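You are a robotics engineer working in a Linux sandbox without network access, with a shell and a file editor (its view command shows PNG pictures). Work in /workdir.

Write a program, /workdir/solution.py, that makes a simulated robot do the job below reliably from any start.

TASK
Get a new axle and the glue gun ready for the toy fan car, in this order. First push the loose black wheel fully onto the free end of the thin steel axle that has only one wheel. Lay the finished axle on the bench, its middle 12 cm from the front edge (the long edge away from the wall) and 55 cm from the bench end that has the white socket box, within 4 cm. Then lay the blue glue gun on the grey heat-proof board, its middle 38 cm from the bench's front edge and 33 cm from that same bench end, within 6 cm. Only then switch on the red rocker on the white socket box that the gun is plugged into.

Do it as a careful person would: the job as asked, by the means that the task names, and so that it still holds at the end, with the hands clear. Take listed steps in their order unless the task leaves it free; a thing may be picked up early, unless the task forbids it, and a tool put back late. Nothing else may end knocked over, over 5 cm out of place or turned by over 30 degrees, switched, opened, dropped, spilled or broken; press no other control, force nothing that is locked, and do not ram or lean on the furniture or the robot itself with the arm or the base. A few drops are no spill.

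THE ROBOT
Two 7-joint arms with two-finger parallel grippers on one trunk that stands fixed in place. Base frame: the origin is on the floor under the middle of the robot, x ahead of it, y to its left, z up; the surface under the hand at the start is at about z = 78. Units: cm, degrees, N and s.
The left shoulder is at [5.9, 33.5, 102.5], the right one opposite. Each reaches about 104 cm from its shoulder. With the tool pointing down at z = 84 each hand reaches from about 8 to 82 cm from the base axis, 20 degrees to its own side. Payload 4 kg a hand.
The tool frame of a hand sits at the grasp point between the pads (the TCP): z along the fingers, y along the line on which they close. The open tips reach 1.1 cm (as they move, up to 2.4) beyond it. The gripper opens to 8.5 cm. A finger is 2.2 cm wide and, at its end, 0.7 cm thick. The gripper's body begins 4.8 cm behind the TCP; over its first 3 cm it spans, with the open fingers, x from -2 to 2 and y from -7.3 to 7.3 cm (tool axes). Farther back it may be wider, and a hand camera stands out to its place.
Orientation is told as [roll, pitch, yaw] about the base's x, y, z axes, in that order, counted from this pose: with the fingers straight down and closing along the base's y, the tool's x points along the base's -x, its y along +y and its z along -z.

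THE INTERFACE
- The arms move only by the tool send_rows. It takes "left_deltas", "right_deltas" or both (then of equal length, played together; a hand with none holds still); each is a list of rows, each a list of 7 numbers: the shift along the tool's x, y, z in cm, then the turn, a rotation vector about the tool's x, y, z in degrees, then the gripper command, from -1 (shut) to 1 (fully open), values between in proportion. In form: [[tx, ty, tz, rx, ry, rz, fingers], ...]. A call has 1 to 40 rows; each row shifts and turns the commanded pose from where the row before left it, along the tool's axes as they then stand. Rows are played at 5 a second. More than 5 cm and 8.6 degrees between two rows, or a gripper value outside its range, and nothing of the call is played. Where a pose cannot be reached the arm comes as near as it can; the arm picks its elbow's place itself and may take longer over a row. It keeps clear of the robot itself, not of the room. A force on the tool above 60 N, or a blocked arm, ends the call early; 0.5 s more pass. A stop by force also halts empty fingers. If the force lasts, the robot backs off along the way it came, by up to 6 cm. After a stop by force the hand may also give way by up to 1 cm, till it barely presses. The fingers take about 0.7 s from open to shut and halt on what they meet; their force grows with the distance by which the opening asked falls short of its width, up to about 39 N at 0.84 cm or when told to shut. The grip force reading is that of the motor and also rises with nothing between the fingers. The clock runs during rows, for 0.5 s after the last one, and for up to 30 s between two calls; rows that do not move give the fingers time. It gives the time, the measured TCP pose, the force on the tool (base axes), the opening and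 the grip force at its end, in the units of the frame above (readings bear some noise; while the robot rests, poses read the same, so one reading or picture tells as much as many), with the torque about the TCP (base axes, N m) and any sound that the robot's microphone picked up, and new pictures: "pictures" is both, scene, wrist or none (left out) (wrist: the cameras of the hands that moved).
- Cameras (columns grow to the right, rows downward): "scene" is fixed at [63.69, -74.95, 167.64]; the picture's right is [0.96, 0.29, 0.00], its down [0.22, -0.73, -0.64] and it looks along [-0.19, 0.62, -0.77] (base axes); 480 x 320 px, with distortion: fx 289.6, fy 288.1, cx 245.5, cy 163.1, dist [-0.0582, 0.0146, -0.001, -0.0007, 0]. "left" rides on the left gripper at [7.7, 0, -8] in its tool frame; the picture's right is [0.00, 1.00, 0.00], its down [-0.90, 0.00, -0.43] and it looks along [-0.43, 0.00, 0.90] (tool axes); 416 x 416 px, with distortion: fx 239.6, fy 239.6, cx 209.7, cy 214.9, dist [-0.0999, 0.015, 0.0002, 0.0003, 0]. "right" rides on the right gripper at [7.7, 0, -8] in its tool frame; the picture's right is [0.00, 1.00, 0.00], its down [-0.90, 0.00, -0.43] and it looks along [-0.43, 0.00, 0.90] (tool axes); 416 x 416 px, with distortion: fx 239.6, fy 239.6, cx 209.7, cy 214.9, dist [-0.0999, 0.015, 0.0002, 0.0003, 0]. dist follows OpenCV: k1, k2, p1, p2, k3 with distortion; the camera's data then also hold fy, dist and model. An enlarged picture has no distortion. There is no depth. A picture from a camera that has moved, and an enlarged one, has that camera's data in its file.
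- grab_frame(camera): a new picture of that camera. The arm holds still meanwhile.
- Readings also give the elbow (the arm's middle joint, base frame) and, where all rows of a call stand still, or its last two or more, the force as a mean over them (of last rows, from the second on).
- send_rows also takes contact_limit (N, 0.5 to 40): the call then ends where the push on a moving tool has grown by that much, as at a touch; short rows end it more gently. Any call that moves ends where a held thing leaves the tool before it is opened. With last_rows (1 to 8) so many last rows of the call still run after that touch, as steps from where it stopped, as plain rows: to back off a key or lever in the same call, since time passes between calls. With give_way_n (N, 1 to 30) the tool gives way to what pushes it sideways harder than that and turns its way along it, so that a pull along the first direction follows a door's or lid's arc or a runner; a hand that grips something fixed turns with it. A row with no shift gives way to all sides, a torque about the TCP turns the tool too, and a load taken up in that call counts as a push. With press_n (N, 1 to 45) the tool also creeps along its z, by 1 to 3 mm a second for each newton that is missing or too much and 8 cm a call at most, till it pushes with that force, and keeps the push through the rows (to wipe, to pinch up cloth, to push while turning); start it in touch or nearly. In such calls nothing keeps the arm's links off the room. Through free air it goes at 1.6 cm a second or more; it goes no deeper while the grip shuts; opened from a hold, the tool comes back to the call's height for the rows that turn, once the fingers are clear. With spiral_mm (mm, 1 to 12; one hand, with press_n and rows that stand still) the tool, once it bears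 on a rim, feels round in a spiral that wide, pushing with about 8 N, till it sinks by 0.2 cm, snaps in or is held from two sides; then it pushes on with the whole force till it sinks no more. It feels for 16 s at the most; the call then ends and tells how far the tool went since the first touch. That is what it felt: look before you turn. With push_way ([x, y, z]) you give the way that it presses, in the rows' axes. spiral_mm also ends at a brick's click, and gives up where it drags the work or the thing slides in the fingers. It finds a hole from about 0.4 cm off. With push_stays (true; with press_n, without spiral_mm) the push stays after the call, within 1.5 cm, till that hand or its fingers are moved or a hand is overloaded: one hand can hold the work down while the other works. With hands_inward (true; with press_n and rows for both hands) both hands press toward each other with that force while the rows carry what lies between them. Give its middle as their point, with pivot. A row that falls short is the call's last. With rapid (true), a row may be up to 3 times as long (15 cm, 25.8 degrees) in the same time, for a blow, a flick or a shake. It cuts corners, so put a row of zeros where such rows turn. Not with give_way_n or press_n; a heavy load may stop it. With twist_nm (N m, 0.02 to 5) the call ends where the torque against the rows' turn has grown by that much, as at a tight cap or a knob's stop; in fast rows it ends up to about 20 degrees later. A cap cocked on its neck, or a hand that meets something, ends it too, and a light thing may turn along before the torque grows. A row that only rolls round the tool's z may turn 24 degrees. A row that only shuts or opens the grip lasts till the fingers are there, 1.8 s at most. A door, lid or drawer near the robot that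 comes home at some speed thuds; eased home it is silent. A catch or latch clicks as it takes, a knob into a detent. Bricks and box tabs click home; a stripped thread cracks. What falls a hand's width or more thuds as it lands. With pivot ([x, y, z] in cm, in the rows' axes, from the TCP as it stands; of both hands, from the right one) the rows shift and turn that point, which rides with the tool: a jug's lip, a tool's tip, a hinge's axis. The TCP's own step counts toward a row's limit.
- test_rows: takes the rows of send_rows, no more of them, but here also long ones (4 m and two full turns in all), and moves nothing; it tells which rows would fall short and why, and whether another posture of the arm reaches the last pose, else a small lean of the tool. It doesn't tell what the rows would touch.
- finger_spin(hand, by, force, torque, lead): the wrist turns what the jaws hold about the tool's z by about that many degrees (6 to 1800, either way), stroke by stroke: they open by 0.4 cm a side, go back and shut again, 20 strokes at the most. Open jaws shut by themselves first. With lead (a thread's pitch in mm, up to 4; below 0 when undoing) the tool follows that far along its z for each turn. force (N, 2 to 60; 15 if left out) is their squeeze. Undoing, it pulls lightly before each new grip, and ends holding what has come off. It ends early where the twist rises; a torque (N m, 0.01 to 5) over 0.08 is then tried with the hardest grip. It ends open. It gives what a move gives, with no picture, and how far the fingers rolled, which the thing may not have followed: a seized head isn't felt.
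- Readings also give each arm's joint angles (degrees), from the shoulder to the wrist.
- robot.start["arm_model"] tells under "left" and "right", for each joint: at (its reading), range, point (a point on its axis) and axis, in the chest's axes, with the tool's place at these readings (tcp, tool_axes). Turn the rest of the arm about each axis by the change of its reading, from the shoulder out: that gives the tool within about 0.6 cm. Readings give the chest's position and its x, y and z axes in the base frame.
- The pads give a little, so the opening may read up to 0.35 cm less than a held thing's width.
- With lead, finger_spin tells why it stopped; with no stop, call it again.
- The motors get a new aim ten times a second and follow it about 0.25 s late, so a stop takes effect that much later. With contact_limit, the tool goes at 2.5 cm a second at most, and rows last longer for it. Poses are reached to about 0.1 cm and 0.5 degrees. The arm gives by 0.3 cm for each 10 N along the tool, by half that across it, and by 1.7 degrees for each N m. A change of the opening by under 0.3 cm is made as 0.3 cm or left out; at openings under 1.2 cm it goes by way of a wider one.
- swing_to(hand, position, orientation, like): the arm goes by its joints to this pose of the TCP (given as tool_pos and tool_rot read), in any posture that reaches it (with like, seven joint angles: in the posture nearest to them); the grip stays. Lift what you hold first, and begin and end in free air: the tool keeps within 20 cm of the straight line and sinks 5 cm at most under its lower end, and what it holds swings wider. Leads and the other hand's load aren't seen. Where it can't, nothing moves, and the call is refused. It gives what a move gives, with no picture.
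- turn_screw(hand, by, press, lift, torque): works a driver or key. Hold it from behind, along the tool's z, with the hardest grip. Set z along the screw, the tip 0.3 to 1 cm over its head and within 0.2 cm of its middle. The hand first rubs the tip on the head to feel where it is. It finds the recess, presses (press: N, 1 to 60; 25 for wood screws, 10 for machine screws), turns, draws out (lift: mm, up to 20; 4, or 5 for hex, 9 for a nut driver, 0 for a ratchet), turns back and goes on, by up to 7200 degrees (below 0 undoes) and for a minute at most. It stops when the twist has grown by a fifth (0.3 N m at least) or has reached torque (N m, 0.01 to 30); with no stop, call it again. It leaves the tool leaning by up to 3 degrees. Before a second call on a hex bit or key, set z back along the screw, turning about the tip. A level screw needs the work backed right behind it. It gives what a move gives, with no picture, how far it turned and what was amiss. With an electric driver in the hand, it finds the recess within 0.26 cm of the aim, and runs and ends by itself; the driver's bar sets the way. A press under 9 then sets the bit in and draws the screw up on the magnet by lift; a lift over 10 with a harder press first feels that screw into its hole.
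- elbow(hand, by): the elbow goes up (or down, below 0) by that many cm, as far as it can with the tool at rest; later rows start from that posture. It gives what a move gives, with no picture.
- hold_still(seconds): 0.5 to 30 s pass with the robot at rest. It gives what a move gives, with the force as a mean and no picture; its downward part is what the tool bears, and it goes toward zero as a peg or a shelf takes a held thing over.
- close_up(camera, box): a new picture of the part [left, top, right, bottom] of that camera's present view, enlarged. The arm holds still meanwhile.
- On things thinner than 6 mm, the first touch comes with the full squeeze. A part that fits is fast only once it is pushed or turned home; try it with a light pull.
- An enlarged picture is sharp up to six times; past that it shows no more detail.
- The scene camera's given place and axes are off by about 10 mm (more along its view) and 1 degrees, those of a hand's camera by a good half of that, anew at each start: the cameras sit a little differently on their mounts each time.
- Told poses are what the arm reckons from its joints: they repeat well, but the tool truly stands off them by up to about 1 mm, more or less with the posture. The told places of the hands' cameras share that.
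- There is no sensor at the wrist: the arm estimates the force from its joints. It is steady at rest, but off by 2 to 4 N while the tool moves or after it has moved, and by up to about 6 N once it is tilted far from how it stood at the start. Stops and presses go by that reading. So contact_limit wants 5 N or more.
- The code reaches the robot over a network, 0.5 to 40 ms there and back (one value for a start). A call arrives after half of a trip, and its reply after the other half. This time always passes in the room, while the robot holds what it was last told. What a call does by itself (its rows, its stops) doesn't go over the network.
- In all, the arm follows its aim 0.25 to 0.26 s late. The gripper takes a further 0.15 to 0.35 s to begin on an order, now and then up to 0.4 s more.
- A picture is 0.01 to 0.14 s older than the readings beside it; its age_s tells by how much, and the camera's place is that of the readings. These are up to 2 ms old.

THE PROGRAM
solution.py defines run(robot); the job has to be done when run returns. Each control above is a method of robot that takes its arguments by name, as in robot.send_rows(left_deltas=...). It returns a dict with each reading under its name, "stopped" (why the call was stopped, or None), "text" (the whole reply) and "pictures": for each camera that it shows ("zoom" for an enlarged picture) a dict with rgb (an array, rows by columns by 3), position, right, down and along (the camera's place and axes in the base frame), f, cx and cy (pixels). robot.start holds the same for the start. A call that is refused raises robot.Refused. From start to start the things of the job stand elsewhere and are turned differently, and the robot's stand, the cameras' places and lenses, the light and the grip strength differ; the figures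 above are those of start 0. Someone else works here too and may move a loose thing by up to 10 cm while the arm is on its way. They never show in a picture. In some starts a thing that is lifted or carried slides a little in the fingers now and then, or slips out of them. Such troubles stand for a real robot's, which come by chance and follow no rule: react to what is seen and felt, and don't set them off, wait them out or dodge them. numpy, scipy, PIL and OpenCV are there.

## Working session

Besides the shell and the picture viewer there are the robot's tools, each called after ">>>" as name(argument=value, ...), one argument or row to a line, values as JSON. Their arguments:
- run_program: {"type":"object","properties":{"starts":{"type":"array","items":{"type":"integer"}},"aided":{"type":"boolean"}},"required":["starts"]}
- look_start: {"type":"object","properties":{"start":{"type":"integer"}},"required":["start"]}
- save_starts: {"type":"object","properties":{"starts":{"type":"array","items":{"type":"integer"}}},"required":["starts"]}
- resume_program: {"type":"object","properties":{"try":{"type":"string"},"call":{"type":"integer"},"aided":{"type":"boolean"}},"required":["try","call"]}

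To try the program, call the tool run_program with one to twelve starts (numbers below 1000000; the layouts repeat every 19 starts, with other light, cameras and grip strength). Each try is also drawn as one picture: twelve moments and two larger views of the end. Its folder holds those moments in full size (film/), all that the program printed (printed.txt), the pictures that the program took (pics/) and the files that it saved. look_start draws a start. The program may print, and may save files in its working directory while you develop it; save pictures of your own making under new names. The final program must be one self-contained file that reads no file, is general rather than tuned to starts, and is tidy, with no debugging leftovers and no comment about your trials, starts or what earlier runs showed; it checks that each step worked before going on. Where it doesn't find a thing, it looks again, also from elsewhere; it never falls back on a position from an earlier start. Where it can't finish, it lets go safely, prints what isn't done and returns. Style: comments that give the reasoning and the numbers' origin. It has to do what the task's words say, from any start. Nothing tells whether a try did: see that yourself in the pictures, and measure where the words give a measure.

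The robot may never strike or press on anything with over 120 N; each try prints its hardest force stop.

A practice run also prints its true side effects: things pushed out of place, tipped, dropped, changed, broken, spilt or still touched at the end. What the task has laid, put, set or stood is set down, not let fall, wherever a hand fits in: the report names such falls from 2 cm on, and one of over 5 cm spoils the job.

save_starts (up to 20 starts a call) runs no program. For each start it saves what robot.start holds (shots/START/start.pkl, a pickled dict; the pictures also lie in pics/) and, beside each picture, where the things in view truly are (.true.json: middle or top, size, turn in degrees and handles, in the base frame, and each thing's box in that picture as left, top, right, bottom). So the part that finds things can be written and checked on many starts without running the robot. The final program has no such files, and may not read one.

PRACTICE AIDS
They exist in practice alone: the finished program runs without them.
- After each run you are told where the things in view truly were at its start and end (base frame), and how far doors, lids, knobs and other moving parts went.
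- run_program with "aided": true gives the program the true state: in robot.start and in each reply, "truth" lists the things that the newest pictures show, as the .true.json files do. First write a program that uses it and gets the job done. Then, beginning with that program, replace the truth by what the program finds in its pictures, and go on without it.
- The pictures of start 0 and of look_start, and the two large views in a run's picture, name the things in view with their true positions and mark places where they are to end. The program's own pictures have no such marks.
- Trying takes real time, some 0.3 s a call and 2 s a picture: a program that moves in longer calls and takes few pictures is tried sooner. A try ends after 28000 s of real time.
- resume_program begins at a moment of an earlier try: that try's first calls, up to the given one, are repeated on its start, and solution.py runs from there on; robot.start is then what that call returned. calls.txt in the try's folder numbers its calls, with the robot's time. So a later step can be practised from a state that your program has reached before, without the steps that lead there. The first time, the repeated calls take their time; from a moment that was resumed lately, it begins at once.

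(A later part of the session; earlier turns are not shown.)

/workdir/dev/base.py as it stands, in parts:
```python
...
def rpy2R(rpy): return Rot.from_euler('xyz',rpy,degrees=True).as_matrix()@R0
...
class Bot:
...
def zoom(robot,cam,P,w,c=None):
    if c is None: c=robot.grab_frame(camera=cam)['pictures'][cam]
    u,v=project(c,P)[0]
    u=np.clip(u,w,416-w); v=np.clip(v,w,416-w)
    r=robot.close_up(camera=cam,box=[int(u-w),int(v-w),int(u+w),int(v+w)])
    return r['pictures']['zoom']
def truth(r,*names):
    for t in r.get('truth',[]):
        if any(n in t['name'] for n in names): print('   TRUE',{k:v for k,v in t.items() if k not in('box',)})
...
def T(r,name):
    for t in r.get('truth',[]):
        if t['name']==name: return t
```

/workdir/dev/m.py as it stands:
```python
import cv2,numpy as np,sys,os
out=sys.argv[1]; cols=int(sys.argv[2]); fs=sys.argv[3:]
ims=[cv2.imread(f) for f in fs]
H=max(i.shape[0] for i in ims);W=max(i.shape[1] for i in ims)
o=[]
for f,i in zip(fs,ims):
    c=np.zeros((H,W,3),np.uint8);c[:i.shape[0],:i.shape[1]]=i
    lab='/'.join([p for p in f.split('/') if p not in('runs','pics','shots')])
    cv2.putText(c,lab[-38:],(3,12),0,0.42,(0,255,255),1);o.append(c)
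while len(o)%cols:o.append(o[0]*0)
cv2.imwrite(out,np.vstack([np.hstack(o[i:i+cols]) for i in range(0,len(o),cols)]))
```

>>> run_program(
  starts=[0],
  aided=true,
)

```text
start 0: the program ran to its end; ended at 28 s after 30 calls; force stops 0; side effects: wheel set/wheel is still touched; wheel set is still touched; picture: runs/004_start0/film.png
truly, at the start (base frame, cm): big wheel set middle [34.8, 5.0, 79.8], turned -90.0 degrees; bench front strip top [34.0, -35.0, 78.0], turned -90.0 degrees; hot glue gun middle [75.0, -30.2, 79.3], turned -39.0 degrees; grey heat-proof board top [59.0, 7.0, 78.0], turned -90.0 degrees; red socket switch middle [64.4, 25.0, 81.3], turned to -11.0 degrees (shut -11.0, open 11.0); lolly stick offcut middle [52.5, 18.0, 78.1], turned -40.0 degrees; offcut tin middle [53.5, 31.0, 79.4], turned -84.0 degrees; lolly stick offcut middle [54.5, 29.5, 78.2], turned -120.0 degrees; big pull-off wheel middle [29.0, -7.0, 78.5], turned -90.0 degrees; lolly stick offcut middle [52.2, 33.0, 78.2], turned -70.0 degrees; lolly stick offcut middle [55.0, 32.5, 78.2], turned -85.0 degrees; glue gun plug middle [72.0, 24.3, 82.4], turned 0.0 degrees
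truly, at the end (base frame, cm): big wheel set middle [38.0, -3.0, 86.0], turned 1.0 degrees; bench front strip top [34.0, -35.0, 78.0], turned -90.0 degrees; hot glue gun middle [75.0, -30.2, 79.3], turned -39.0 degrees; grey heat-proof board top [59.0, 7.0, 78.0], turned -90.0 degrees; red socket switch middle [64.4, 25.0, 81.3], turned to -11.0 degrees (shut -11.0, open 11.0); big pull-off wheel middle [37.9, 1.0, 88.2], turned -135.0 degrees; lolly stick offcut middle [52.5, 18.0, 78.1], turned -40.0 degrees; wired rocker switch middle [57.7, -28.2, 78.7], turned -151.0 degrees; offcut tin middle [53.5, 31.0, 79.4], turned -84.0 degrees; battery clip middle [55.3, -35.1, 80.6], turned -139.0 degrees; front car wheels middle [55.4, -36.3, 79.4], turned to -0.1 degrees (shut 0.0, open 360.0); loaded glue stick middle [65.5, -30.0, 79.4], slid to 0.0 (shut 0.0, open 7.4); fan car middle [57.4, -38.3, 82.0], turned -139.0 degrees; rear car wheels middle [58.4, -38.9, 79.8], turned to -0.1 degrees (shut 0.0, open 360.0); glue stick middle [77.2, -4.7, 78.6], turned 0.0 degrees; glue stick middle [77.5, -3.2, 78.6], turned 0.0 degrees
truly, parts that move: red socket switch turns from -11 (shut) to 11 (open) degrees: -11 at the start, -11 to -11 on the way, -11 at the end; front car wheels turns from 0 (shut) to 360 (open) degrees: -0.1 at the start, -0.1 to -0.1 on the way, -0.1 at the end; wired switch rocker turns from -12 (shut) to 12 (open) degrees: -12 at the start, -12 to -12 on the way, -12 at the end; pink car propeller turns from 0 (shut) to 360 (open) degrees: -0 at the start, -0 to -0 on the way, -0 at the end; rear car wheels turns from 0 (shut) to 360 (open) degrees: -0.1 at the start, -0.1 to -0.1 on the way, -0.1 at the end; loaded glue stick slides from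 0 (shut) to 74 (open) mm: 0 at the start, 0 to 0 on the way, 0 at the end
 3.61 stop None j [41.9, 41.6, -27.7, 101.6, 26.8, 43.1, 66.8]
left -> [29. -7. 85.] [ 0.  0. 30.] at [29.02, -7.04, 85.04] [0.1, -0.1, 30.3] F [1.0, -0.2, -1.0] gap 3.61 stop None j [40.4, 37.7, -30.3, 98.7, 23.8, 50.2, 68.7]
left -> [38 27 88] [0. 0. 0.] at [38.03, 27.01, 87.9] [-0.3, 0.0, 0.0] F [-0.3, -0.1, 0.2] gap 3.61 stop None j [-25.2, 23.6, -45.8, 121.6, 23.9, 44.0, 144.3]
right -> [31.85  5.   88.  ] [0. 0. 0.] at [31.77, 4.92, 88.02] [0.1, 0.0, -0.1] F [-0.6, 0.0, -2.0] gap 5.52 stop None j [30.0, 37.1, -40.2, 97.4, 28.0, 55.9, 99.4]
right -> [31.85  5.   81.  ] [0. 0. 0.] at [31.85, 4.99, 80.98] [-0.1, 0.1, 0.4] F [-0.9, 0.7, -1.9] gap 5.52 stop None j [32.9, 43.5, -35.8, 101.1, 33.5, 46.8, 95.4]
right -> [31.85  5.   81.  ] [0. 0. 0.] at [31.84, 5.1, 81.03] [-0.1, 0.1, -0.2] F [-1.1, -0.5, -1.4] gap 3.56 stop None j [33.0, 43.5, -35.7, 100.9, 33.4, 46.9, 94.9]
right -> [31.85  5.   85.  ] [0. 0. 0.] at [31.86, 4.97, 85.06] [0.1, -0.4, -0.2] F [-0.8, 0.4, -1.6] gap 3.56 stop None j [31.3, 39.5, -38.4, 99.4, 30.7, 51.7, 97.0]
   TRUE {'name': 'big wheel set', 'centre': [34.7, 4.9, 83.8], 'size': [3.6, 3.6, 6.9], 'yaw': -90.0, 'tilt': 90, 'foot_top_z': [82.0, 85.7]}
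   TRUE {'name': 'big pull-off wheel', 'centre': [38.0, 27.0, 85.8], 'size': [3.6, 3.6, 1.0], 'yaw': -120.0, 'tilt': 0, 'foot_top_z': [85.3, 86.3]}
right -> [38. -5. 85.] [ 0.  0. 90.] at [38.0, -4.97, 84.95] [0.2, 0.0, 90.2] F [-1.1, -1.7, 0.1] gap 3.56 stop None j [-1.2, 57.5, -76.9, 105.2, 60.1, 71.0, 175.2]
right -> [38.   -5.69 84.98] [  0. -35.  90.] at [38.04, -5.74, 84.93] [0.0, -35.1, 90.0] F [1.6, -0.6, -1.8] gap 3.56 stop None j [-30.7, 74.3, -90.1, 125.2, 79.7, 46.1, 175.3]
left -> [38.    8.8  93.66] [-55.   0.   0.] at [37.98, 8.76, 93.71] [-55.0, 0.0, -0.1] F [2.0, -0.4, -0.9] gap 3.61 stop None j [-49.9, 60.3, -80.6, 127.1, 16.8, 20.1, 153.3]
left -> [38.    4.71 90.8 ] [-55.   0.   0.] at [37.99, 4.78, 90.68] [-54.9, 0.1, -0.1] F [2.4, 0.9, 0.6] gap 3.61 stop None j [-40.2, 61.0, -73.6, 128.1, 18.8, 10.5, 151.5]
left -> [38.    2.74 89.42] [-55.   0.   0.] at [37.98, 2.68, 89.38] [-54.9, 0.1, -0.1] F [1.8, 0.1, -0.3] gap 3.61 stop None j [-35.2, 61.3, -70.3, 128.0, 19.4, 6.2, 150.5]
   TRUE {'name': 'big wheel set', 'centre': [38.0, -3.0, 86.0], 'size': [3.6, 3.6, 6.9], 'yaw': 1.0, 'tilt': 56, 'foot_top_z': [82.5, 89.4]}
   TRUE {'name': 'big pull-off wheel', 'centre': [37.9, 1.0, 88.2], 'size': [3.6, 3.6, 1.0], 'yaw': -135.0, 'tilt': 55, 'foot_top_z': [85.9, 90.5]}
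```

```bash
cd /workdir; python3 dev/m.py dev/v.png 4 $(ls runs/004_start0/pics/*.png | tail -n 14 | head -12)
```

```text
(no output)
```

View /workdir/dev/v.png

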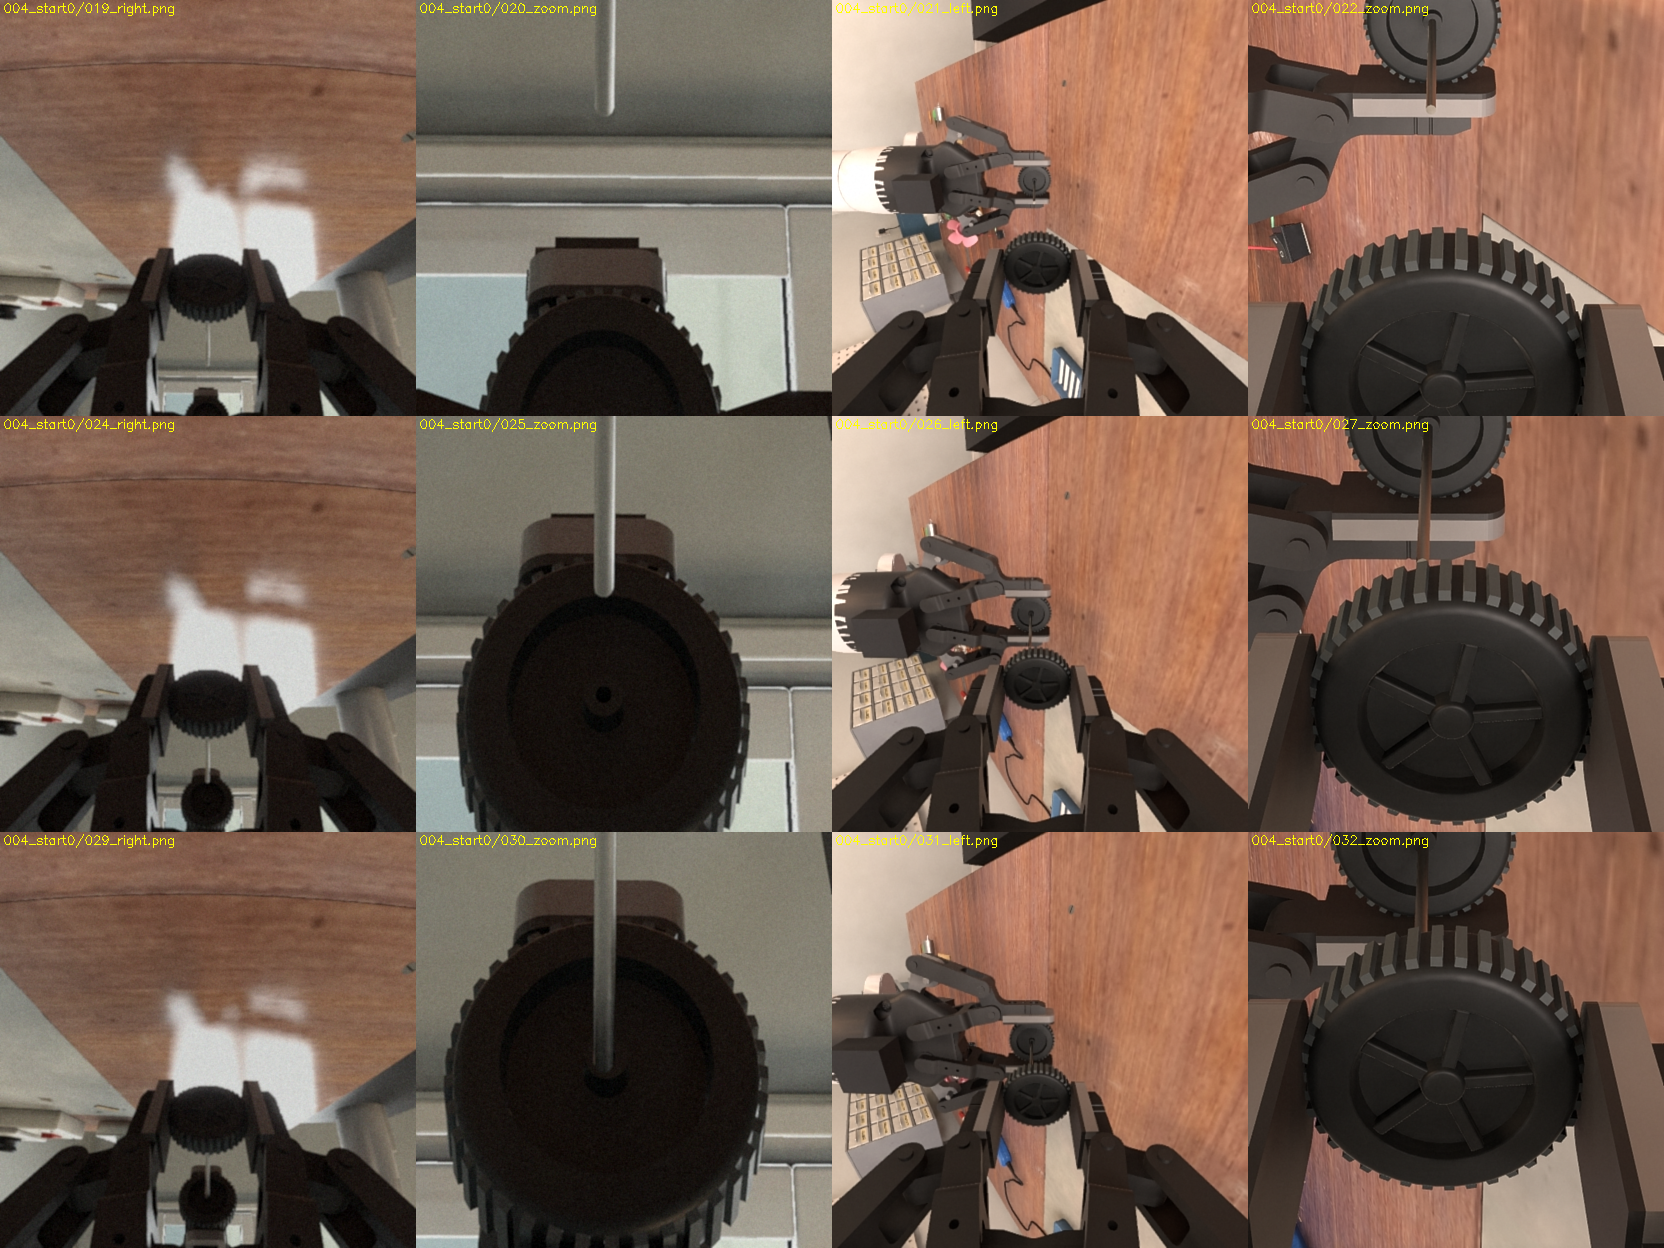

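View /workdir/runs/004_start0/film.png

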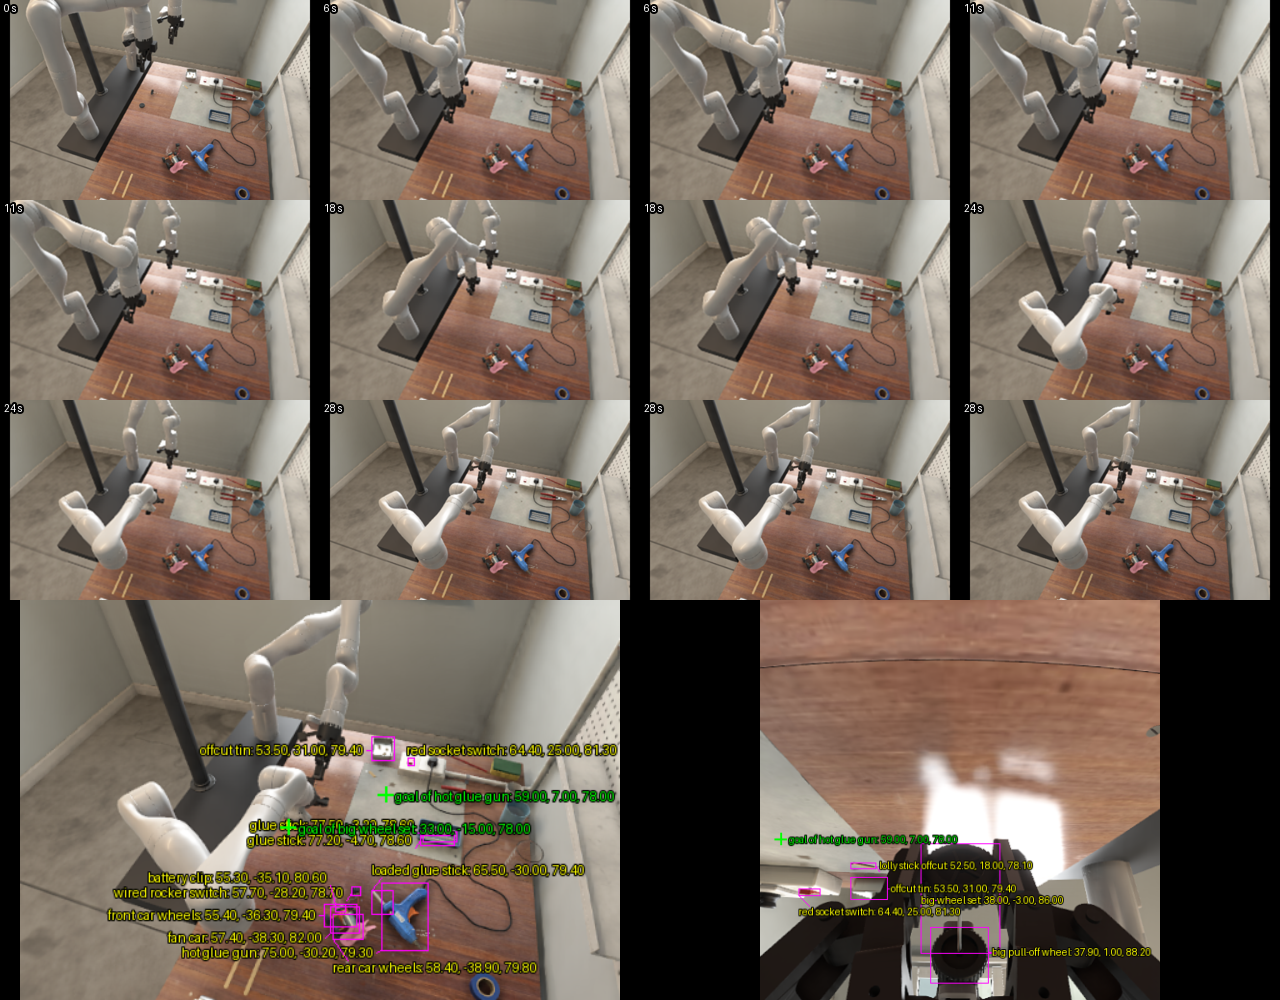

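```bash
cd /workdir; cat dev/base.py > solution.py; cat >> solution.py <<'E'
def run(robot):
    b=Bot(robot); b.grip={'left':-1,'right':-1}
    def show(r,t=''):
        b.last=r
        print(t,r['left_tool_pos'],r['left_tool_rot'],r['left_force'],r['left_torque'],'|',r['right_tool_pos'],r['right_tool_rot'],r['right_force'],r['stopped'])
    show(robot.hold_still(seconds=1),'hold')
    show(robot.hold_still(seconds=1),'hold')
    for i in range(3): show(robot.send_rows(left_deltas=[[0,0,0,0,0,0,-1]]),'zero')
    for i in range(5): show(robot.send_rows(left_deltas=[[0.02,0,0,0,0,0,-1]]),'x+.02')
    for i in range(5): show(robot.send_rows(left_deltas=[[-0.02,0,0,0,0,0,-1]]),'x-.02')
    show(robot.hold_still(seconds=1),'hold')
    for i in range(2): show(robot.send_rows(left_deltas=[[0.1,0,0,0,0,0,-1]]),'x+.1')
    for i in range(2): show(robot.send_rows(left_deltas=[[-0.1,0,0,0,0,0,-1]]),'x-.1')
    for i in range(2): show(robot.send_rows(left_deltas=[[0,0.1,0,0,0,0,-1]]),'y+.1')
    for i in range(2): show(robot.send_rows(left_deltas=[[0,-0.1,0,0,0,0,-1]]),'y-.1')
    for i in range(12):
        show(robot.send_rows(left_deltas=[[0,0,0.1,0,0,0,-1]]*2+[[0,0,0,0,0,0,-1]]*3),'z+.2')
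        if abs(b.last['left_force'][1])>25: break
    print(b.last['text'])
    tip=np.array([38,0.2,87.7])
    zoom(robot,'right',tip,35)
    zoom(robot,'left',tip,50)
    truth(robot.grab_frame(camera='left'),'big')
E
```

```text
(no output)
```

>>> resume_program(
  try="004_start0",
  call=30,
  aided=true,
)

```text
start 0: the program ran to its end; ended at 67 s after 41 calls; force stops 0; side effects: wheel set/wheel is still touched; wheel set is still touched; picture: runs/005_start0/film.png
truly, at the start (base frame, cm): big wheel set middle [34.8, 5.0, 79.8], turned -90.0 degrees; bench front strip top [34.0, -35.0, 78.0], turned -90.0 degrees; hot glue gun middle [75.0, -30.2, 79.3], turned -39.0 degrees; grey heat-proof board top [59.0, 7.0, 78.0], turned -90.0 degrees; red socket switch middle [64.4, 25.0, 81.3], turned to -11.0 degrees (shut -11.0, open 11.0); lolly stick offcut middle [52.5, 18.0, 78.1], turned -40.0 degrees; offcut tin middle [53.5, 31.0, 79.4], turned -84.0 degrees; lolly stick offcut middle [54.5, 29.5, 78.2], turned -120.0 degrees; big pull-off wheel middle [29.0, -7.0, 78.5], turned -90.0 degrees; lolly stick offcut middle [52.2, 33.0, 78.2], turned -70.0 degrees; lolly stick offcut middle [55.0, 32.5, 78.2], turned -85.0 degrees; glue gun plug middle [72.0, 24.3, 82.4], turned 0.0 degrees
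truly, at the end (base frame, cm): big wheel set middle [38.0, -3.8, 85.3], turned 0.0 degrees; bench front strip top [34.0, -35.0, 78.0], turned -90.0 degrees; hot glue gun middle [75.0, -30.2, 79.3], turned -39.0 degrees; grey heat-proof board top [59.0, 7.0, 78.0], turned -90.0 degrees; red socket switch middle [64.4, 25.0, 81.3], turned to -11.0 degrees (shut -11.0, open 11.0); big pull-off wheel middle [38.1, -0.3, 87.2], turned -135.0 degrees; lolly stick offcut middle [52.5, 18.0, 78.1], turned -40.0 degrees; wired rocker switch middle [57.7, -28.2, 78.7], turned -151.0 degrees; battery clip middle [55.3, -35.1, 80.6], turned -139.0 degrees; offcut tin middle [53.5, 31.0, 79.4], turned -84.0 degrees; front car wheels middle [55.4, -36.3, 79.4], turned to -0.1 degrees (shut 0.0, open 360.0); loaded glue stick middle [65.5, -30.0, 79.4], slid to 0.0 (shut 0.0, open 7.4); fan car middle [57.4, -38.3, 82.0], turned -139.0 degrees; rear car wheels middle [58.4, -38.9, 79.8], turned to -0.1 degrees (shut 0.0, open 360.0); glue stick middle [77.2, -4.7, 78.6], turned 0.0 degrees; glue stick middle [77.5, -3.2, 78.6], turned 0.0 degrees
truly, parts that move: red socket switch turns from -11 (shut) to 11 (open) degrees: -11 at the start, -11 to -11 on the way, -11 at the end; front car wheels turns from 0 (shut) to 360 (open) degrees: -0.1 at the start, -0.1 to -0.1 on the way, -0.1 at the end; wired switch rocker turns from -12 (shut) to 12 (open) degrees: -12 at the start, -12 to -12 on the way, -12 at the end; pink car propeller turns from 0 (shut) to 360 (open) degrees: -0 at the start, -0 to -0 on the way, -0 at the end; rear car wheels turns from 0 (shut) to 360 (open) degrees: -0.1 at the start, -0.1 to -0.1 on the way, -0.1 at the end; loaded glue stick slides from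 0 (shut) to 74 (open) mm: 0 at the start, 0 to 0 on the way, 0 at the end
 -5.68, 84.92] [0.1, -35.0, 90.0] [-1.7, 0.3, -1.0] None
z+.2 [38.04, 2.16, 89.01] [-54.9, 0.1, -0.1] [1.5, 2.6, 2.9] [0.02, 0.0, 0.02] | [38.03, -5.78, 84.86] [0.1, -34.9, 90.0] [-1.2, -3.2, -2.1] None
z+.2 [38.03, 2.07, 88.95] [-54.9, 0.1, -0.1] [1.7, 4.3, 3.5] [0.04, 0.0, 0.01] | [38.02, -5.88, 84.79] [0.1, -34.8, 89.9] [-0.4, -3.8, -3.4] None
z+.2 [38.04, 1.99, 88.88] [-54.9, 0.1, -0.1] [2.0, 5.8, 5.2] [-0.02, 0.01, -0.03] | [38.06, -5.96, 84.72] [0.1, -34.7, 89.9] [0.9, -5.9, -4.9] None
z+.2 [38.06, 1.91, 88.79] [-55.0, 0.1, 0.1] [1.7, 7.8, 6.6] [0.02, -0.01, -0.01] | [38.07, -6.06, 84.67] [0.2, -34.6, 89.8] [1.2, -6.2, -5.3] None
z+.2 [38.09, 1.81, 88.71] [-55.0, 0.0, 0.2] [2.0, 10.2, 8.1] [0.09, 0.0, -0.04] | [38.06, -6.16, 84.56] [0.2, -34.5, 89.7] [-0.4, -9.2, -6.7] None
z+.2 [38.11, 1.72, 88.62] [-55.0, 0.0, 0.2] [1.7, 11.5, 8.8] [0.05, 0.04, -0.05] | [38.09, -6.25, 84.52] [0.3, -34.3, 89.6] [0.2, -11.4, -7.4] None
z+.2 [38.08, 1.61, 88.54] [-55.0, 0.0, 0.2] [2.1, 12.6, 9.2] [-0.01, 0.04, -0.08] | [38.07, -6.34, 84.42] [0.3, -34.2, 89.6] [0.7, -13.0, -8.4] None
z+.2 [38.11, 1.51, 88.48] [-55.0, 0.0, 0.2] [2.4, 15.5, 9.9] [-0.06, 0.01, -0.17] | [38.07, -6.47, 84.38] [0.3, -34.1, 89.5] [-0.4, -14.6, -9.2] None
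z+.2 [38.14, 1.43, 88.38] [-55.0, 0.0, 0.2] [2.1, 17.8, 11.5] [-0.05, 0.07, -0.13] | [38.11, -6.56, 84.31] [0.3, -34.0, 89.4] [0.6, -16.5, -10.7] None
time: 66.9
left_tool_pos: [38.14, 1.43, 88.38]
left_tool_rot: [-55.0, 0.0, 0.2]
left_force: [2.1, 17.8, 11.5]
left_mean force: [2.09, 17.77, 11.43]
left_torque: [-0.05, 0.07, -0.13]
left_finger_gap: 3.61
left_gripper_force: 38.8
left_joint angles: [-32.1, 61.7, -68.0, 127.9, 20.2, 3.0, 149.8]
left_elbow: [36.7, 53.29, 122.9]
right_tool_pos: [38.11, -6.56, 84.31]
right_tool_rot: [0.3, -34.0, 89.4]
right_force: [0.6, -16.5, -10.7]
right_mean force: [0.63, -16.47, -10.63]
right_torque: [-0.21, 0.21, 0.11]
right_finger_gap: 3.56
right_gripper_force: 38.1
right_joint angles: [-31.2, 74.3, -89.5, 125.3, 79.6, 46.7, 175.5]
right_elbow: [39.9, -54.9, 114.5]
left joints allow a turn about the tool's z of: [180.0, -360.0]
chest position: [0.0, 0.01, 102.5]
chest axes: [[1.0, 0.0, 0.0], [0.0, 1.0, 0.0], [0.0, 0.0, 1.0]]
   TRUE {'name': 'big wheel set', 'centre': [38.0, -3.8, 85.3], 'size': [3.6, 3.6, 6.9], 'yaw': 0.0, 'tilt': 57, 'foot_top_z': [81.9, 88.7]}
   TRUE {'name': 'big pull-off wheel', 'centre': [38.1, -0.3, 87.2], 'size': [3.6, 3.6, 1.0], 'yaw': -135.0, 'tilt': 55, 'foot_top_z': [84.9, 89.5]}
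```

```bash
cd /workdir; head -40 runs/005_start0/printed.txt; python3 dev/m.py dev/v.png 2 $(ls runs/005_start0/pics/*zoom.png | tail -n 2); python3 -c "
import cv2,numpy as np
a=cv2.imread('dev/v.png').astype(float)/255;cv2.imwrite('dev/v.png',(a**0.5*255).astype('uint8'))"
```

```text
hold [37.99, 2.66, 89.44] [-54.9, 0.1, -0.1] [1.9, -0.2, -0.4] [-0.14, -0.03, -0.16] | [38.04, -5.69, 84.93] [0.0, -35.0, 90.0] [-2.1, 0.1, -1.4] None
hold [37.99, 2.66, 89.44] [-54.9, 0.1, -0.1] [1.9, -0.1, -0.4] [-0.14, -0.02, -0.16] | [38.04, -5.69, 84.93] [0.0, -35.0, 90.0] [-2.2, 0.1, -1.4] None
zero [37.99, 2.66, 89.44] [-54.9, 0.1, -0.1] [1.9, 0.1, -0.4] [-0.15, -0.03, -0.15] | [38.04, -5.69, 84.93] [0.0, -35.0, 90.0] [-2.2, 0.1, -1.5] None
zero [37.99, 2.66, 89.44] [-54.9, 0.1, -0.1] [1.9, 0.0, -0.4] [-0.15, -0.03, -0.15] | [38.04, -5.69, 84.93] [0.0, -35.0, 90.0] [-2.2, 0.1, -1.5] None
zero [37.99, 2.66, 89.44] [-54.9, 0.1, -0.1] [1.9, 0.0, -0.4] [-0.15, -0.04, -0.15] | [38.04, -5.69, 84.93] [0.0, -35.0, 90.0] [-2.2, 0.1, -1.4] None
x+.02 [37.99, 2.66, 89.44] [-54.9, 0.1, -0.1] [1.9, 0.0, -0.5] [-0.15, -0.03, -0.15] | [38.04, -5.69, 84.93] [0.0, -35.0, 90.0] [-2.1, 0.1, -1.4] None
x+.02 [37.99, 2.66, 89.44] [-54.9, 0.1, -0.1] [1.9, 0.0, -0.4] [-0.16, -0.03, -0.16] | [38.04, -5.69, 84.93] [0.0, -35.0, 90.0] [-2.2, 0.2, -1.5] None
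x+.02 [37.99, 2.66, 89.44] [-54.9, 0.1, -0.1] [1.9, -0.1, -0.6] [-0.15, -0.04, -0.16] | [38.04, -5.69, 84.93] [0.0, -35.0, 90.0] [-2.2, 0.2, -1.4] None
x+.02 [37.99, 2.66, 89.44] [-54.9, 0.1, -0.1] [2.0, -0.1, -0.5] [-0.15, -0.03, -0.16] | [38.04, -5.69, 84.93] [0.0, -35.0, 90.0] [-2.2, 0.1, -1.5] None
x+.02 [37.94, 2.72, 89.41] [-54.9, 0.1, -0.1] [1.6, -0.3, -0.4] [-0.04, -0.14, -0.09] | [38.04, -5.68, 84.93] [0.0, -35.0, 90.0] [-2.2, 0.1, -1.4] None
x-.02 [37.93, 2.7, 89.42] [-54.9, 0.1, -0.1] [1.7, -0.1, -0.1] [-0.05, -0.13, -0.08] | [38.04, -5.68, 84.93] [0.0, -35.0, 90.0] [-2.2, 0.1, -1.5] None
x-.02 [37.93, 2.7, 89.42] [-54.9, 0.1, -0.1] [1.7, 0.0, -0.2] [-0.06, -0.13, -0.07] | [38.04, -5.68, 84.93] [0.0, -35.0, 90.0] [-2.2, 0.1, -1.4] None
x-.02 [37.93, 2.7, 89.42] [-54.9, 0.1, -0.1] [1.7, -0.1, -0.2] [-0.05, -0.13, -0.07] | [38.04, -5.68, 84.93] [0.0, -35.0, 90.0] [-2.2, 0.1, -1.6] None
x-.02 [38.01, 2.71, 89.43] [-54.9, 0.1, -0.1] [1.4, 0.2, -0.6] [-0.13, -0.22, -0.12] | [38.04, -5.68, 84.93] [0.0, -35.0, 90.0] [-2.1, 0.0, -1.4] None
x-.02 [38.01, 2.71, 89.43] [-54.9, 0.1, -0.1] [1.3, 0.2, -0.6] [-0.14, -0.22, -0.11] | [38.04, -5.68, 84.93] [0.0, -35.0, 90.0] [-2.2, 0.1, -1.4] None
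hold [38.01, 2.71, 89.43] [-54.9, 0.1, -0.1] [1.4, 0.2, -0.6] [-0.14, -0.21, -0.12] | [38.04, -5.68, 84.93] [0.0, -35.0, 90.0] [-2.2, 0.1, -1.4] None
x+.1 [37.93, 2.69, 89.42] [-54.9, 0.0, -0.1] [1.6, 0.0, -0.5] [-0.09, -0.12, -0.09] | [38.04, -5.68, 84.93] [0.0, -35.0, 90.0] [-2.2, 0.2, -1.5] None
x+.1 [37.83, 2.66, 89.41] [-54.9, 0.1, -0.1] [1.6, -0.3, -1.1] [-0.11, -0.04, -0.06] | [38.04, -5.68, 84.93] [0.0, -35.0, 90.0] [-2.3, 0.1, -1.4] None
x-.1 [37.92, 2.69, 89.43] [-54.9, 0.1, -0.1] [1.2, -0.8, -0.7] [-0.03, -0.11, -0.01] | [38.04, -5.68, 84.93] [0.0, -35.0, 90.0] [-2.2, 0.1, -1.5] None
x-.1 [38.04, 2.73, 89.42] [-54.9, 0.1, -0.1] [1.4, -0.8, -0.9] [-0.08, -0.15, 0.0] | [38.04, -5.68, 84.93] [0.0, -35.0, 90.0] [-2.2, 0.2, -1.5] None
y+.1 [38.02, 2.73, 89.32] [-54.9, 0.1, -0.1] [1.0, -0.6, -1.0] [-0.11, -0.24, 0.04] | [38.04, -5.68, 84.93] [0.0, -35.0, 90.0] [-2.2, 0.2, -1.4] None
y+.1 [37.98, 2.83, 89.3] [-54.9, 0.1, -0.1] [0.5, -0.5, -0.8] [-0.02, -0.3, 0.05] | [38.04, -5.68, 84.93] [0.0, -35.0, 90.0] [-2.2, 0.2, -1.3] None
y-.1 [37.98, 2.83, 89.3] [-54.9, 0.1, -0.1] [0.5, -0.6, -0.8] [-0.01, -0.3, 0.05] | [38.04, -5.68, 84.93] [0.0, -35.0, 90.0] [-2.2, 0.2, -1.4] None
y-.1 [38.03, 2.71, 89.42] [-54.9, 0.0, -0.1] [0.5, -0.7, -1.2] [-0.11, -0.21, -0.1] | [38.04, -5.68, 84.93] [0.0, -35.0, 90.0] [-2.3, 0.1, -1.4] None
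z+.2 [38.03, 2.58, 89.31] [-54.9, 0.1, -0.1] [0.6, -0.2, -0.6] [-0.11, -0.18, 0.05] | [38.04, -5.68, 84.93] [0.0, -35.0, 90.0] [-2.2, 0.1, -1.4] None
z+.2 [37.99, 2.4, 89.22] [-54.9, 0.1, -0.1] [0.9, 0.3, 0.5] [-0.1, -0.1, 0.05] | [38.04, -5.68, 84.93] [0.0, -35.0, 90.0] [-2.2, 0.2, -1.3] None
z+.2 [38.03, 2.28, 89.06] [-54.9, 0.1, -0.1] [1.4, 0.0, 1.6] [0.01, -0.01, 0.01] | [38.04, -5.68, 84.92] [0.1, -35.0, 90.0] [-1.7, 0.3, -1.0] None
z+.2 [38.04, 2.16, 89.01] [-54.9, 0.1, -0.1] [1.5, 2.6, 2.9] [0.02, 0.0, 0.02] | [38.03, -5.78, 84.86] [0.1, -34.9, 90.0] [-1.2, -3.2, -2.1] None
z+.2 [38.03, 2.07, 88.95] [-54.9, 0.1, -0.1] [1.7, 4.3, 3.5] [0.04, 0.0, 0.01] | [38.02, -5.88, 84.79] [0.1, -34.8, 89.9] [-0.4, -3.8, -3.4] None
z+.2 [38.04, 1.99, 88.88] [-54.9, 0.1, -0.1] [2.0, 5.8, 5.2] [-0.02, 0.01, -0.03] | [38.06, -5.96, 84.72] [0.1, -34.7, 89.9] [0.9, -5.9, -4.9] None
z+.2 [38.06, 1.91, 88.79] [-55.0, 0.1, 0.1] [1.7, 7.8, 6.6] [0.02, -0.01, -0.01] | [38.07, -6.06, 84.67] [0.2, -34.6, 89.8] [1.2, -6.2, -5.3] None
z+.2 [38.09, 1.81, 88.71] [-55.0, 0.0, 0.2] [2.0, 10.2, 8.1] [0.09, 0.0, -0.04] | [38.06, -6.16, 84.56] [0.2, -34.5, 89.7] [-0.4, -9.2, -6.7] None
z+.2 [38.11, 1.72, 88.62] [-55.0, 0.0, 0.2] [1.7, 11.5, 8.8] [0.05, 0.04, -0.05] | [38.09, -6.25, 84.52] [0.3, -34.3, 89.6] [0.2, -11.4, -7.4] None
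z+.2 [38.08, 1.61, 88.54] [-55.0, 0.0, 0.2] [2.1, 12.6, 9.2] [-0.01, 0.04, -0.08] | [38.07, -6.34, 84.42] [0.3, -34.2, 89.6] [0.7, -13.0, -8.4] None
z+.2 [38.11, 1.51, 88.48] [-55.0, 0.0, 0.2] [2.4, 15.5, 9.9] [-0.06, 0.01, -0.17] | [38.07, -6.47, 84.38] [0.3, -34.1, 89.5] [-0.4, -14.6, -9.2] None
z+.2 [38.14, 1.43, 88.38] [-55.0, 0.0, 0.2] [2.1, 17.8, 11.5] [-0.05, 0.07, -0.13] | [38.11, -6.56, 84.31] [0.3, -34.0, 89.4] [0.6, -16.5, -10.7] None
time: 66.9
left_tool_pos: [38.14, 1.43, 88.38]
left_tool_rot: [-55.0, 0.0, 0.2]
left_force: [2.1, 17.8, 11.5]
```

View /workdir/dev/v.png

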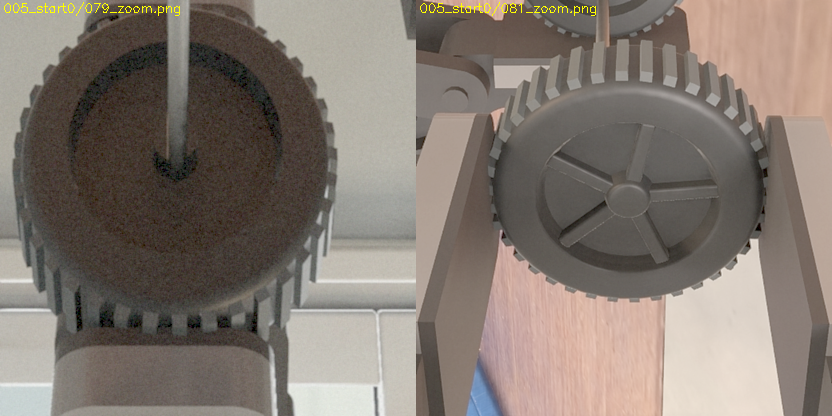

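```bash
cd /workdir; cat >> dev/base.py <<'E'
def show(r,t=''):
    print(t,r['time'],r['left_tool_pos'],r['left_tool_rot'],r['left_force'],r['left_finger_gap'],'|',r['right_tool_pos'],r['right_tool_rot'],r['right_force'],r['right_finger_gap'],r['stopped'])
    ex=[l for l in r['text'].split('\n') if not l.startswith(('left_','right_','chest','time','left joints','right joints'))]
    if ex: print('     ',ex)
    return r
E
cat dev/base.py > solution.py; cat >> solution.py <<'E'
def run(robot):
    b=Bot(robot); b.grip={'left':-1,'right':-1}
    tip=np.array([38,0.2,87.7])
    show(robot.send_rows(left_deltas=[[0,0,0.1,0,0,0,-1]]*10,contact_limit=5),'touch')
    r=show(robot.send_rows(left_deltas=[[0,0,0,0,0,0,-1]]*5,press_n=25,spiral_mm=3),'spiral')
    print([k for k in r])
    zoom(robot,'right',tip,35)
    zoom(robot,'left',tip,50)
    truth(robot.grab_frame(camera='left'),'big')
    show(robot.send_rows(left_deltas=[[0,0,0,0,0,0,-1]]*10,press_n=30),'press')
    zoom(robot,'right',tip,35)
    zoom(robot,'left',tip,50)
    truth(robot.grab_frame(camera='left'),'big')
    for i in range(8): show(robot.send_rows(left_deltas=[[0,0,-.2,0,0,0,-1]]*2),'pull')
    zoom(robot,'right',tip,35)
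    zoom(robot,'left',tip,50)
    truth(robot.grab_frame(camera='left'),'big')
E
```

```text
(no output)
```

>>> resume_program(
  try="004_start0",
  call=30,
  aided=true,
)

```text
start 0: the program ran to its end; ended at 59 s after 26 calls; force stops 0; side effects: wheel set/wheel is still touched; wheel set is still touched; picture: runs/006_start0/film.png
truly, at the start (base frame, cm): big wheel set middle [34.8, 5.0, 79.8], turned -90.0 degrees; bench front strip top [34.0, -35.0, 78.0], turned -90.0 degrees; hot glue gun middle [75.0, -30.2, 79.3], turned -39.0 degrees; grey heat-proof board top [59.0, 7.0, 78.0], turned -90.0 degrees; red socket switch middle [64.4, 25.0, 81.3], turned to -11.0 degrees (shut -11.0, open 11.0); lolly stick offcut middle [52.5, 18.0, 78.1], turned -40.0 degrees; offcut tin middle [53.5, 31.0, 79.4], turned -84.0 degrees; lolly stick offcut middle [54.5, 29.5, 78.2], turned -120.0 degrees; big pull-off wheel middle [29.0, -7.0, 78.5], turned -90.0 degrees; lolly stick offcut middle [52.2, 33.0, 78.2], turned -70.0 degrees; lolly stick offcut middle [55.0, 32.5, 78.2], turned -85.0 degrees; glue gun plug middle [72.0, 24.3, 82.4], turned 0.0 degrees
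truly, at the end (base frame, cm): big wheel set middle [37.9, -3.1, 85.8], turned 1.0 degrees; bench front strip top [34.0, -35.0, 78.0], turned -90.0 degrees; hot glue gun middle [75.0, -30.2, 79.3], turned -39.0 degrees; grey heat-proof board top [59.0, 7.0, 78.0], turned -90.0 degrees; red socket switch middle [64.4, 25.0, 81.3], turned to -11.0 degrees (shut -11.0, open 11.0); big pull-off wheel middle [37.3, 0.6, 87.7], turned -137.0 degrees; lolly stick offcut middle [52.5, 18.0, 78.1], turned -40.0 degrees; wired rocker switch middle [57.7, -28.2, 78.7], turned -151.0 degrees; battery clip middle [55.3, -35.1, 80.6], turned -139.0 degrees; offcut tin middle [53.5, 31.0, 79.4], turned -84.0 degrees; front car wheels middle [55.4, -36.3, 79.4], turned to -0.1 degrees (shut 0.0, open 360.0); loaded glue stick middle [65.5, -30.0, 79.4], slid to 0.0 (shut 0.0, open 7.4); fan car middle [57.4, -38.3, 82.0], turned -139.0 degrees; rear car wheels middle [58.4, -38.9, 79.8], turned to -0.1 degrees (shut 0.0, open 360.0); glue stick middle [77.2, -4.7, 78.6], turned 0.0 degrees; glue stick middle [77.5, -3.2, 78.6], turned 0.0 degrees
truly, parts that move: red socket switch turns from -11 (shut) to 11 (open) degrees: -11 at the start, -11 to -11 on the way, -11 at the end; front car wheels turns from 0 (shut) to 360 (open) degrees: -0.1 at the start, -0.1 to -0.1 on the way, -0.1 at the end; loaded glue stick slides from 0 (shut) to 74 (open) mm: 0 at the start, 0 to 0 on the way, 0 at the end; rear car wheels turns from 0 (shut) to 360 (open) degrees: -0.1 at the start, -0.1 to -0.1 on the way, -0.1 at the end
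', 'left_elbow', 'right_tool_pos', 'right_tool_rot', 'right_force', 'right_mean force', 'right_torque', 'right_finger_gap', 'right_gripper_force', 'right_joint angles', 'right_elbow', "left joints allow a turn about the tool's z of", 'the left tool went since the first touch', 'chest position', 'chest axes', 'truth', 'pictures']
   TRUE {'name': 'big wheel set', 'centre': [37.7, -3.3, 85.5], 'size': [3.6, 3.6, 6.9], 'yaw': 1.0, 'tilt': 57, 'foot_top_z': [82.1, 88.9]}
   TRUE {'name': 'big pull-off wheel', 'centre': [37.8, 0.0, 87.6], 'size': [3.6, 3.6, 1.0], 'yaw': -137.0, 'tilt': 57, 'foot_top_z': [85.2, 89.9]}
press 50.9 [37.96, 0.4, 87.56] [-56.8, 0.1, -0.3] [5.2, 18.5, 12.2] 3.61 | [37.86, -7.56, 83.56] [0.2, -31.9, 90.0] [-2.6, -16.8, -12.3] 3.56 None
   TRUE {'name': 'big wheel set', 'centre': [37.8, -4.8, 84.5], 'size': [3.6, 3.6, 6.9], 'yaw': 1.0, 'tilt': 59, 'foot_top_z': [81.1, 87.8]}
   TRUE {'name': 'big pull-off wheel', 'centre': [37.9, -1.3, 86.4], 'size': [3.6, 3.6, 1.0], 'yaw': -137.0, 'tilt': 57, 'foot_top_z': [84.1, 88.7]}
pull 52.0 [37.93, 0.72, 87.8] [-56.8, -0.2, -0.1] [6.0, 17.3, 12.6] 3.61 | [37.87, -7.23, 83.77] [0.1, -32.6, 90.1] [-2.9, -16.3, -12.6] 3.56 None
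pull 53.0 [37.93, 1.0, 88.06] [-56.9, -0.1, -0.2] [5.4, 16.0, 11.9] 3.61 | [37.84, -6.91, 83.96] [0.2, -33.2, 90.0] [-2.3, -16.9, -13.5] 3.56 None
pull 53.9 [37.9, 1.28, 88.26] [-57.0, -0.1, -0.2] [4.9, 12.8, 10.9] 3.61 | [37.84, -6.61, 84.11] [0.2, -33.7, 90.1] [-3.1, -14.2, -11.1] 3.56 None
pull 54.9 [37.89, 1.46, 88.42] [-56.8, 0.2, -0.6] [5.7, 9.8, 8.8] 3.61 | [37.81, -6.44, 84.27] [0.1, -33.9, 90.2] [-3.3, -12.7, -9.8] 3.56 None
pull 55.8 [37.78, 1.65, 88.53] [-56.8, 0.2, -0.7] [5.2, 6.5, 6.8] 3.61 | [37.81, -6.28, 84.36] [0.1, -34.2, 90.3] [-3.6, -9.9, -7.6] 3.56 None
pull 56.8 [37.71, 1.86, 88.67] [-56.7, 0.3, -0.8] [4.1, 3.1, 3.7] 3.61 | [37.89, -6.09, 84.56] [0.1, -34.5, 90.2] [-4.1, -5.4, -5.9] 3.56 None
pull 57.7 [37.56, 2.08, 88.82] [-56.7, 0.3, -0.8] [3.2, 0.5, 1.6] 3.61 | [37.98, -5.9, 84.75] [0.0, -34.9, 90.1] [-1.4, -2.5, -2.1] 3.56 None
pull 58.6 [37.42, 2.31, 88.9] [-56.7, 0.4, -1.0] [2.2, -1.8, -0.6] 3.61 | [38.04, -5.82, 84.84] [0.0, -35.1, 90.0] [1.1, 0.7, 0.2] 3.56 None
   TRUE {'name': 'big wheel set', 'centre': [37.9, -3.1, 85.8], 'size': [3.6, 3.6, 6.9], 'yaw': 1.0, 'tilt': 57, 'foot_top_z': [82.4, 89.3]}
   TRUE {'name': 'big pull-off wheel', 'centre': [37.3, 0.6, 87.7], 'size': [3.6, 3.6, 1.0], 'yaw': -137.0, 'tilt': 57, 'foot_top_z': [85.4, 90.1]}
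```

```bash
cd /workdir; head -8 runs/006_start0/printed.txt | cut -c1-600; cat > dev/g.py <<'E'
import cv2,numpy as np,sys
a=cv2.imread('dev/v.png').astype(float)/255;cv2.imwrite('dev/v.png',(a**0.55*255).astype('uint8'))
E
python3 dev/m.py dev/v.png 3 $(ls runs/006_start0/pics/*zoom.png | tail -n 6 | awk 'NR%2==1');  python3 dev/g.py
```

```text
touch 30.8 [38.04, 2.09, 88.97] [-54.9, 0.1, -0.1] [2.1, 0.0, 0.7] 3.61 | [37.99, -5.83, 84.79] [0.0, -35.0, 90.0] [1.2, 0.7, -0.6] 3.56 stopped in row 10 (left hand): the force on the tool changed by as much as was asked; the commanded pose now lies on the row's line, as far along as the tool got
      ["stopped in row 10 (left hand): the force on the tool changed by as much as was asked; the commanded pose now lies on the row's line, as far along as the tool got"]
spiral 48.1 [37.83, 1.78, 88.71] [-57.0, 0.1, -0.5] [6.8, 4.7, 6.2] 3.61 | [37.76, -6.08, 84.47] [0.1, -34.3, 90.4] [-3.2, -6.3, -6.8] 3.56 None
      ['the left tool went since the first touch: [-0.22, -0.15, -0.09]']
['stopped', 'text', 'time', 'left_tool_pos', 'left_tool_rot', 'left_force', 'left_mean force', 'left_torque', 'left_finger_gap', 'left_gripper_force', 'left_joint angles', 'left_elbow', 'right_tool_pos', 'right_tool_rot', 'right_force', 'right_mean force', 'right_torque', 'right_finger_gap', 'right_gripper_force', 'right_joint angles', 'right_elbow', "left joints allow a turn about the tool's z of", 'the left tool went since the first touch', 'chest position', 'chest axes', 'truth', 'pictures']
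   TRUE {'name': 'big wheel set', 'centre': [37.7, -3.3, 85.5], 'size': [3.6, 3.6, 6.9], 'yaw': 1.0, 'tilt': 57, 'foot_top_z': [82.1, 88.9]}
   TRUE {'name': 'big pull-off wheel', 'centre': [37.8, 0.0, 87.6], 'size': [3.6, 3.6, 1.0], 'yaw': -137.0, 'tilt': 57, 'foot_top_z': [85.2, 89.9]}
press 50.9 [37.96, 0.4, 87.56] [-56.8, 0.1, -0.3] [5.2, 18.5, 12.2] 3.61 | [37.86, -7.56, 83.56] [0.2, -31.9, 90.0] [-2.6, -16.8, -12.3] 3.56 None
```

View /workdir/dev/v.png

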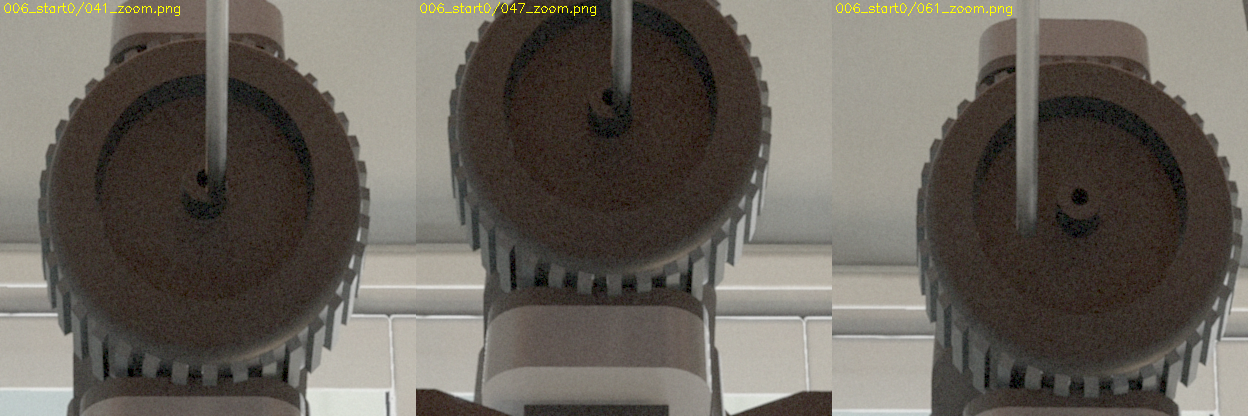

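```bash
cd /workdir; cat dev/base.py > solution.py; cat >> solution.py <<'E'
def run(robot):
    b=Bot(robot); b.grip={'left':-1,'right':-1}
    tip=np.array([38,0.2,87.7])
    def rel(r):
        pl=np.array(r['left_tool_pos']);Rl=rpy2R(r['left_tool_rot']);pr=np.array(r['right_tool_pos']);Rr=rpy2R(r['right_tool_rot'])
        t=pr+Rr@[-6.4,0,1.2]
        return np.round(Rl.T@(t-pl),3), np.round(Rl.T@np.array(r['left_force']),1)
    Z=[0,0,0,0,0,0,-1]
    c=robot.grab_frame(camera='right')['pictures']['right']
    for k in range(7):
        r=robot.send_rows(left_deltas=[[0,-0.05,0,0,0,0,-1],[0,0,.2,0,0,0,-1],[0,0,.2,0,0,0,-1],Z,Z])
        print(k,'near',*rel(r))
        zoom(robot,'right',tip,25,c)
        for i in range(3):
            r=robot.send_rows(left_deltas=[[0,0,.1,0,0,0,-1]]*4+[Z]*2); print('   ',*rel(r))
        zoom(robot,'right',tip,25,c)
        if rel(r)[0][2]<2.3: break
        r=robot.send_rows(left_deltas=[[0,0,-.4,0,0,0,-1]]*4+[Z]); print('   back',*rel(r))
    for i in range(6):
        r=robot.send_rows(left_deltas=[[0,0,.1,0,0,0,-1]]*4+[Z]*2); print('   ',*rel(r),r['stopped']); show(r)
    zoom(robot,'right',tip,35)
    truth(robot.grab_frame(camera='left'),'big')
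E
```

```text
(no output)
```

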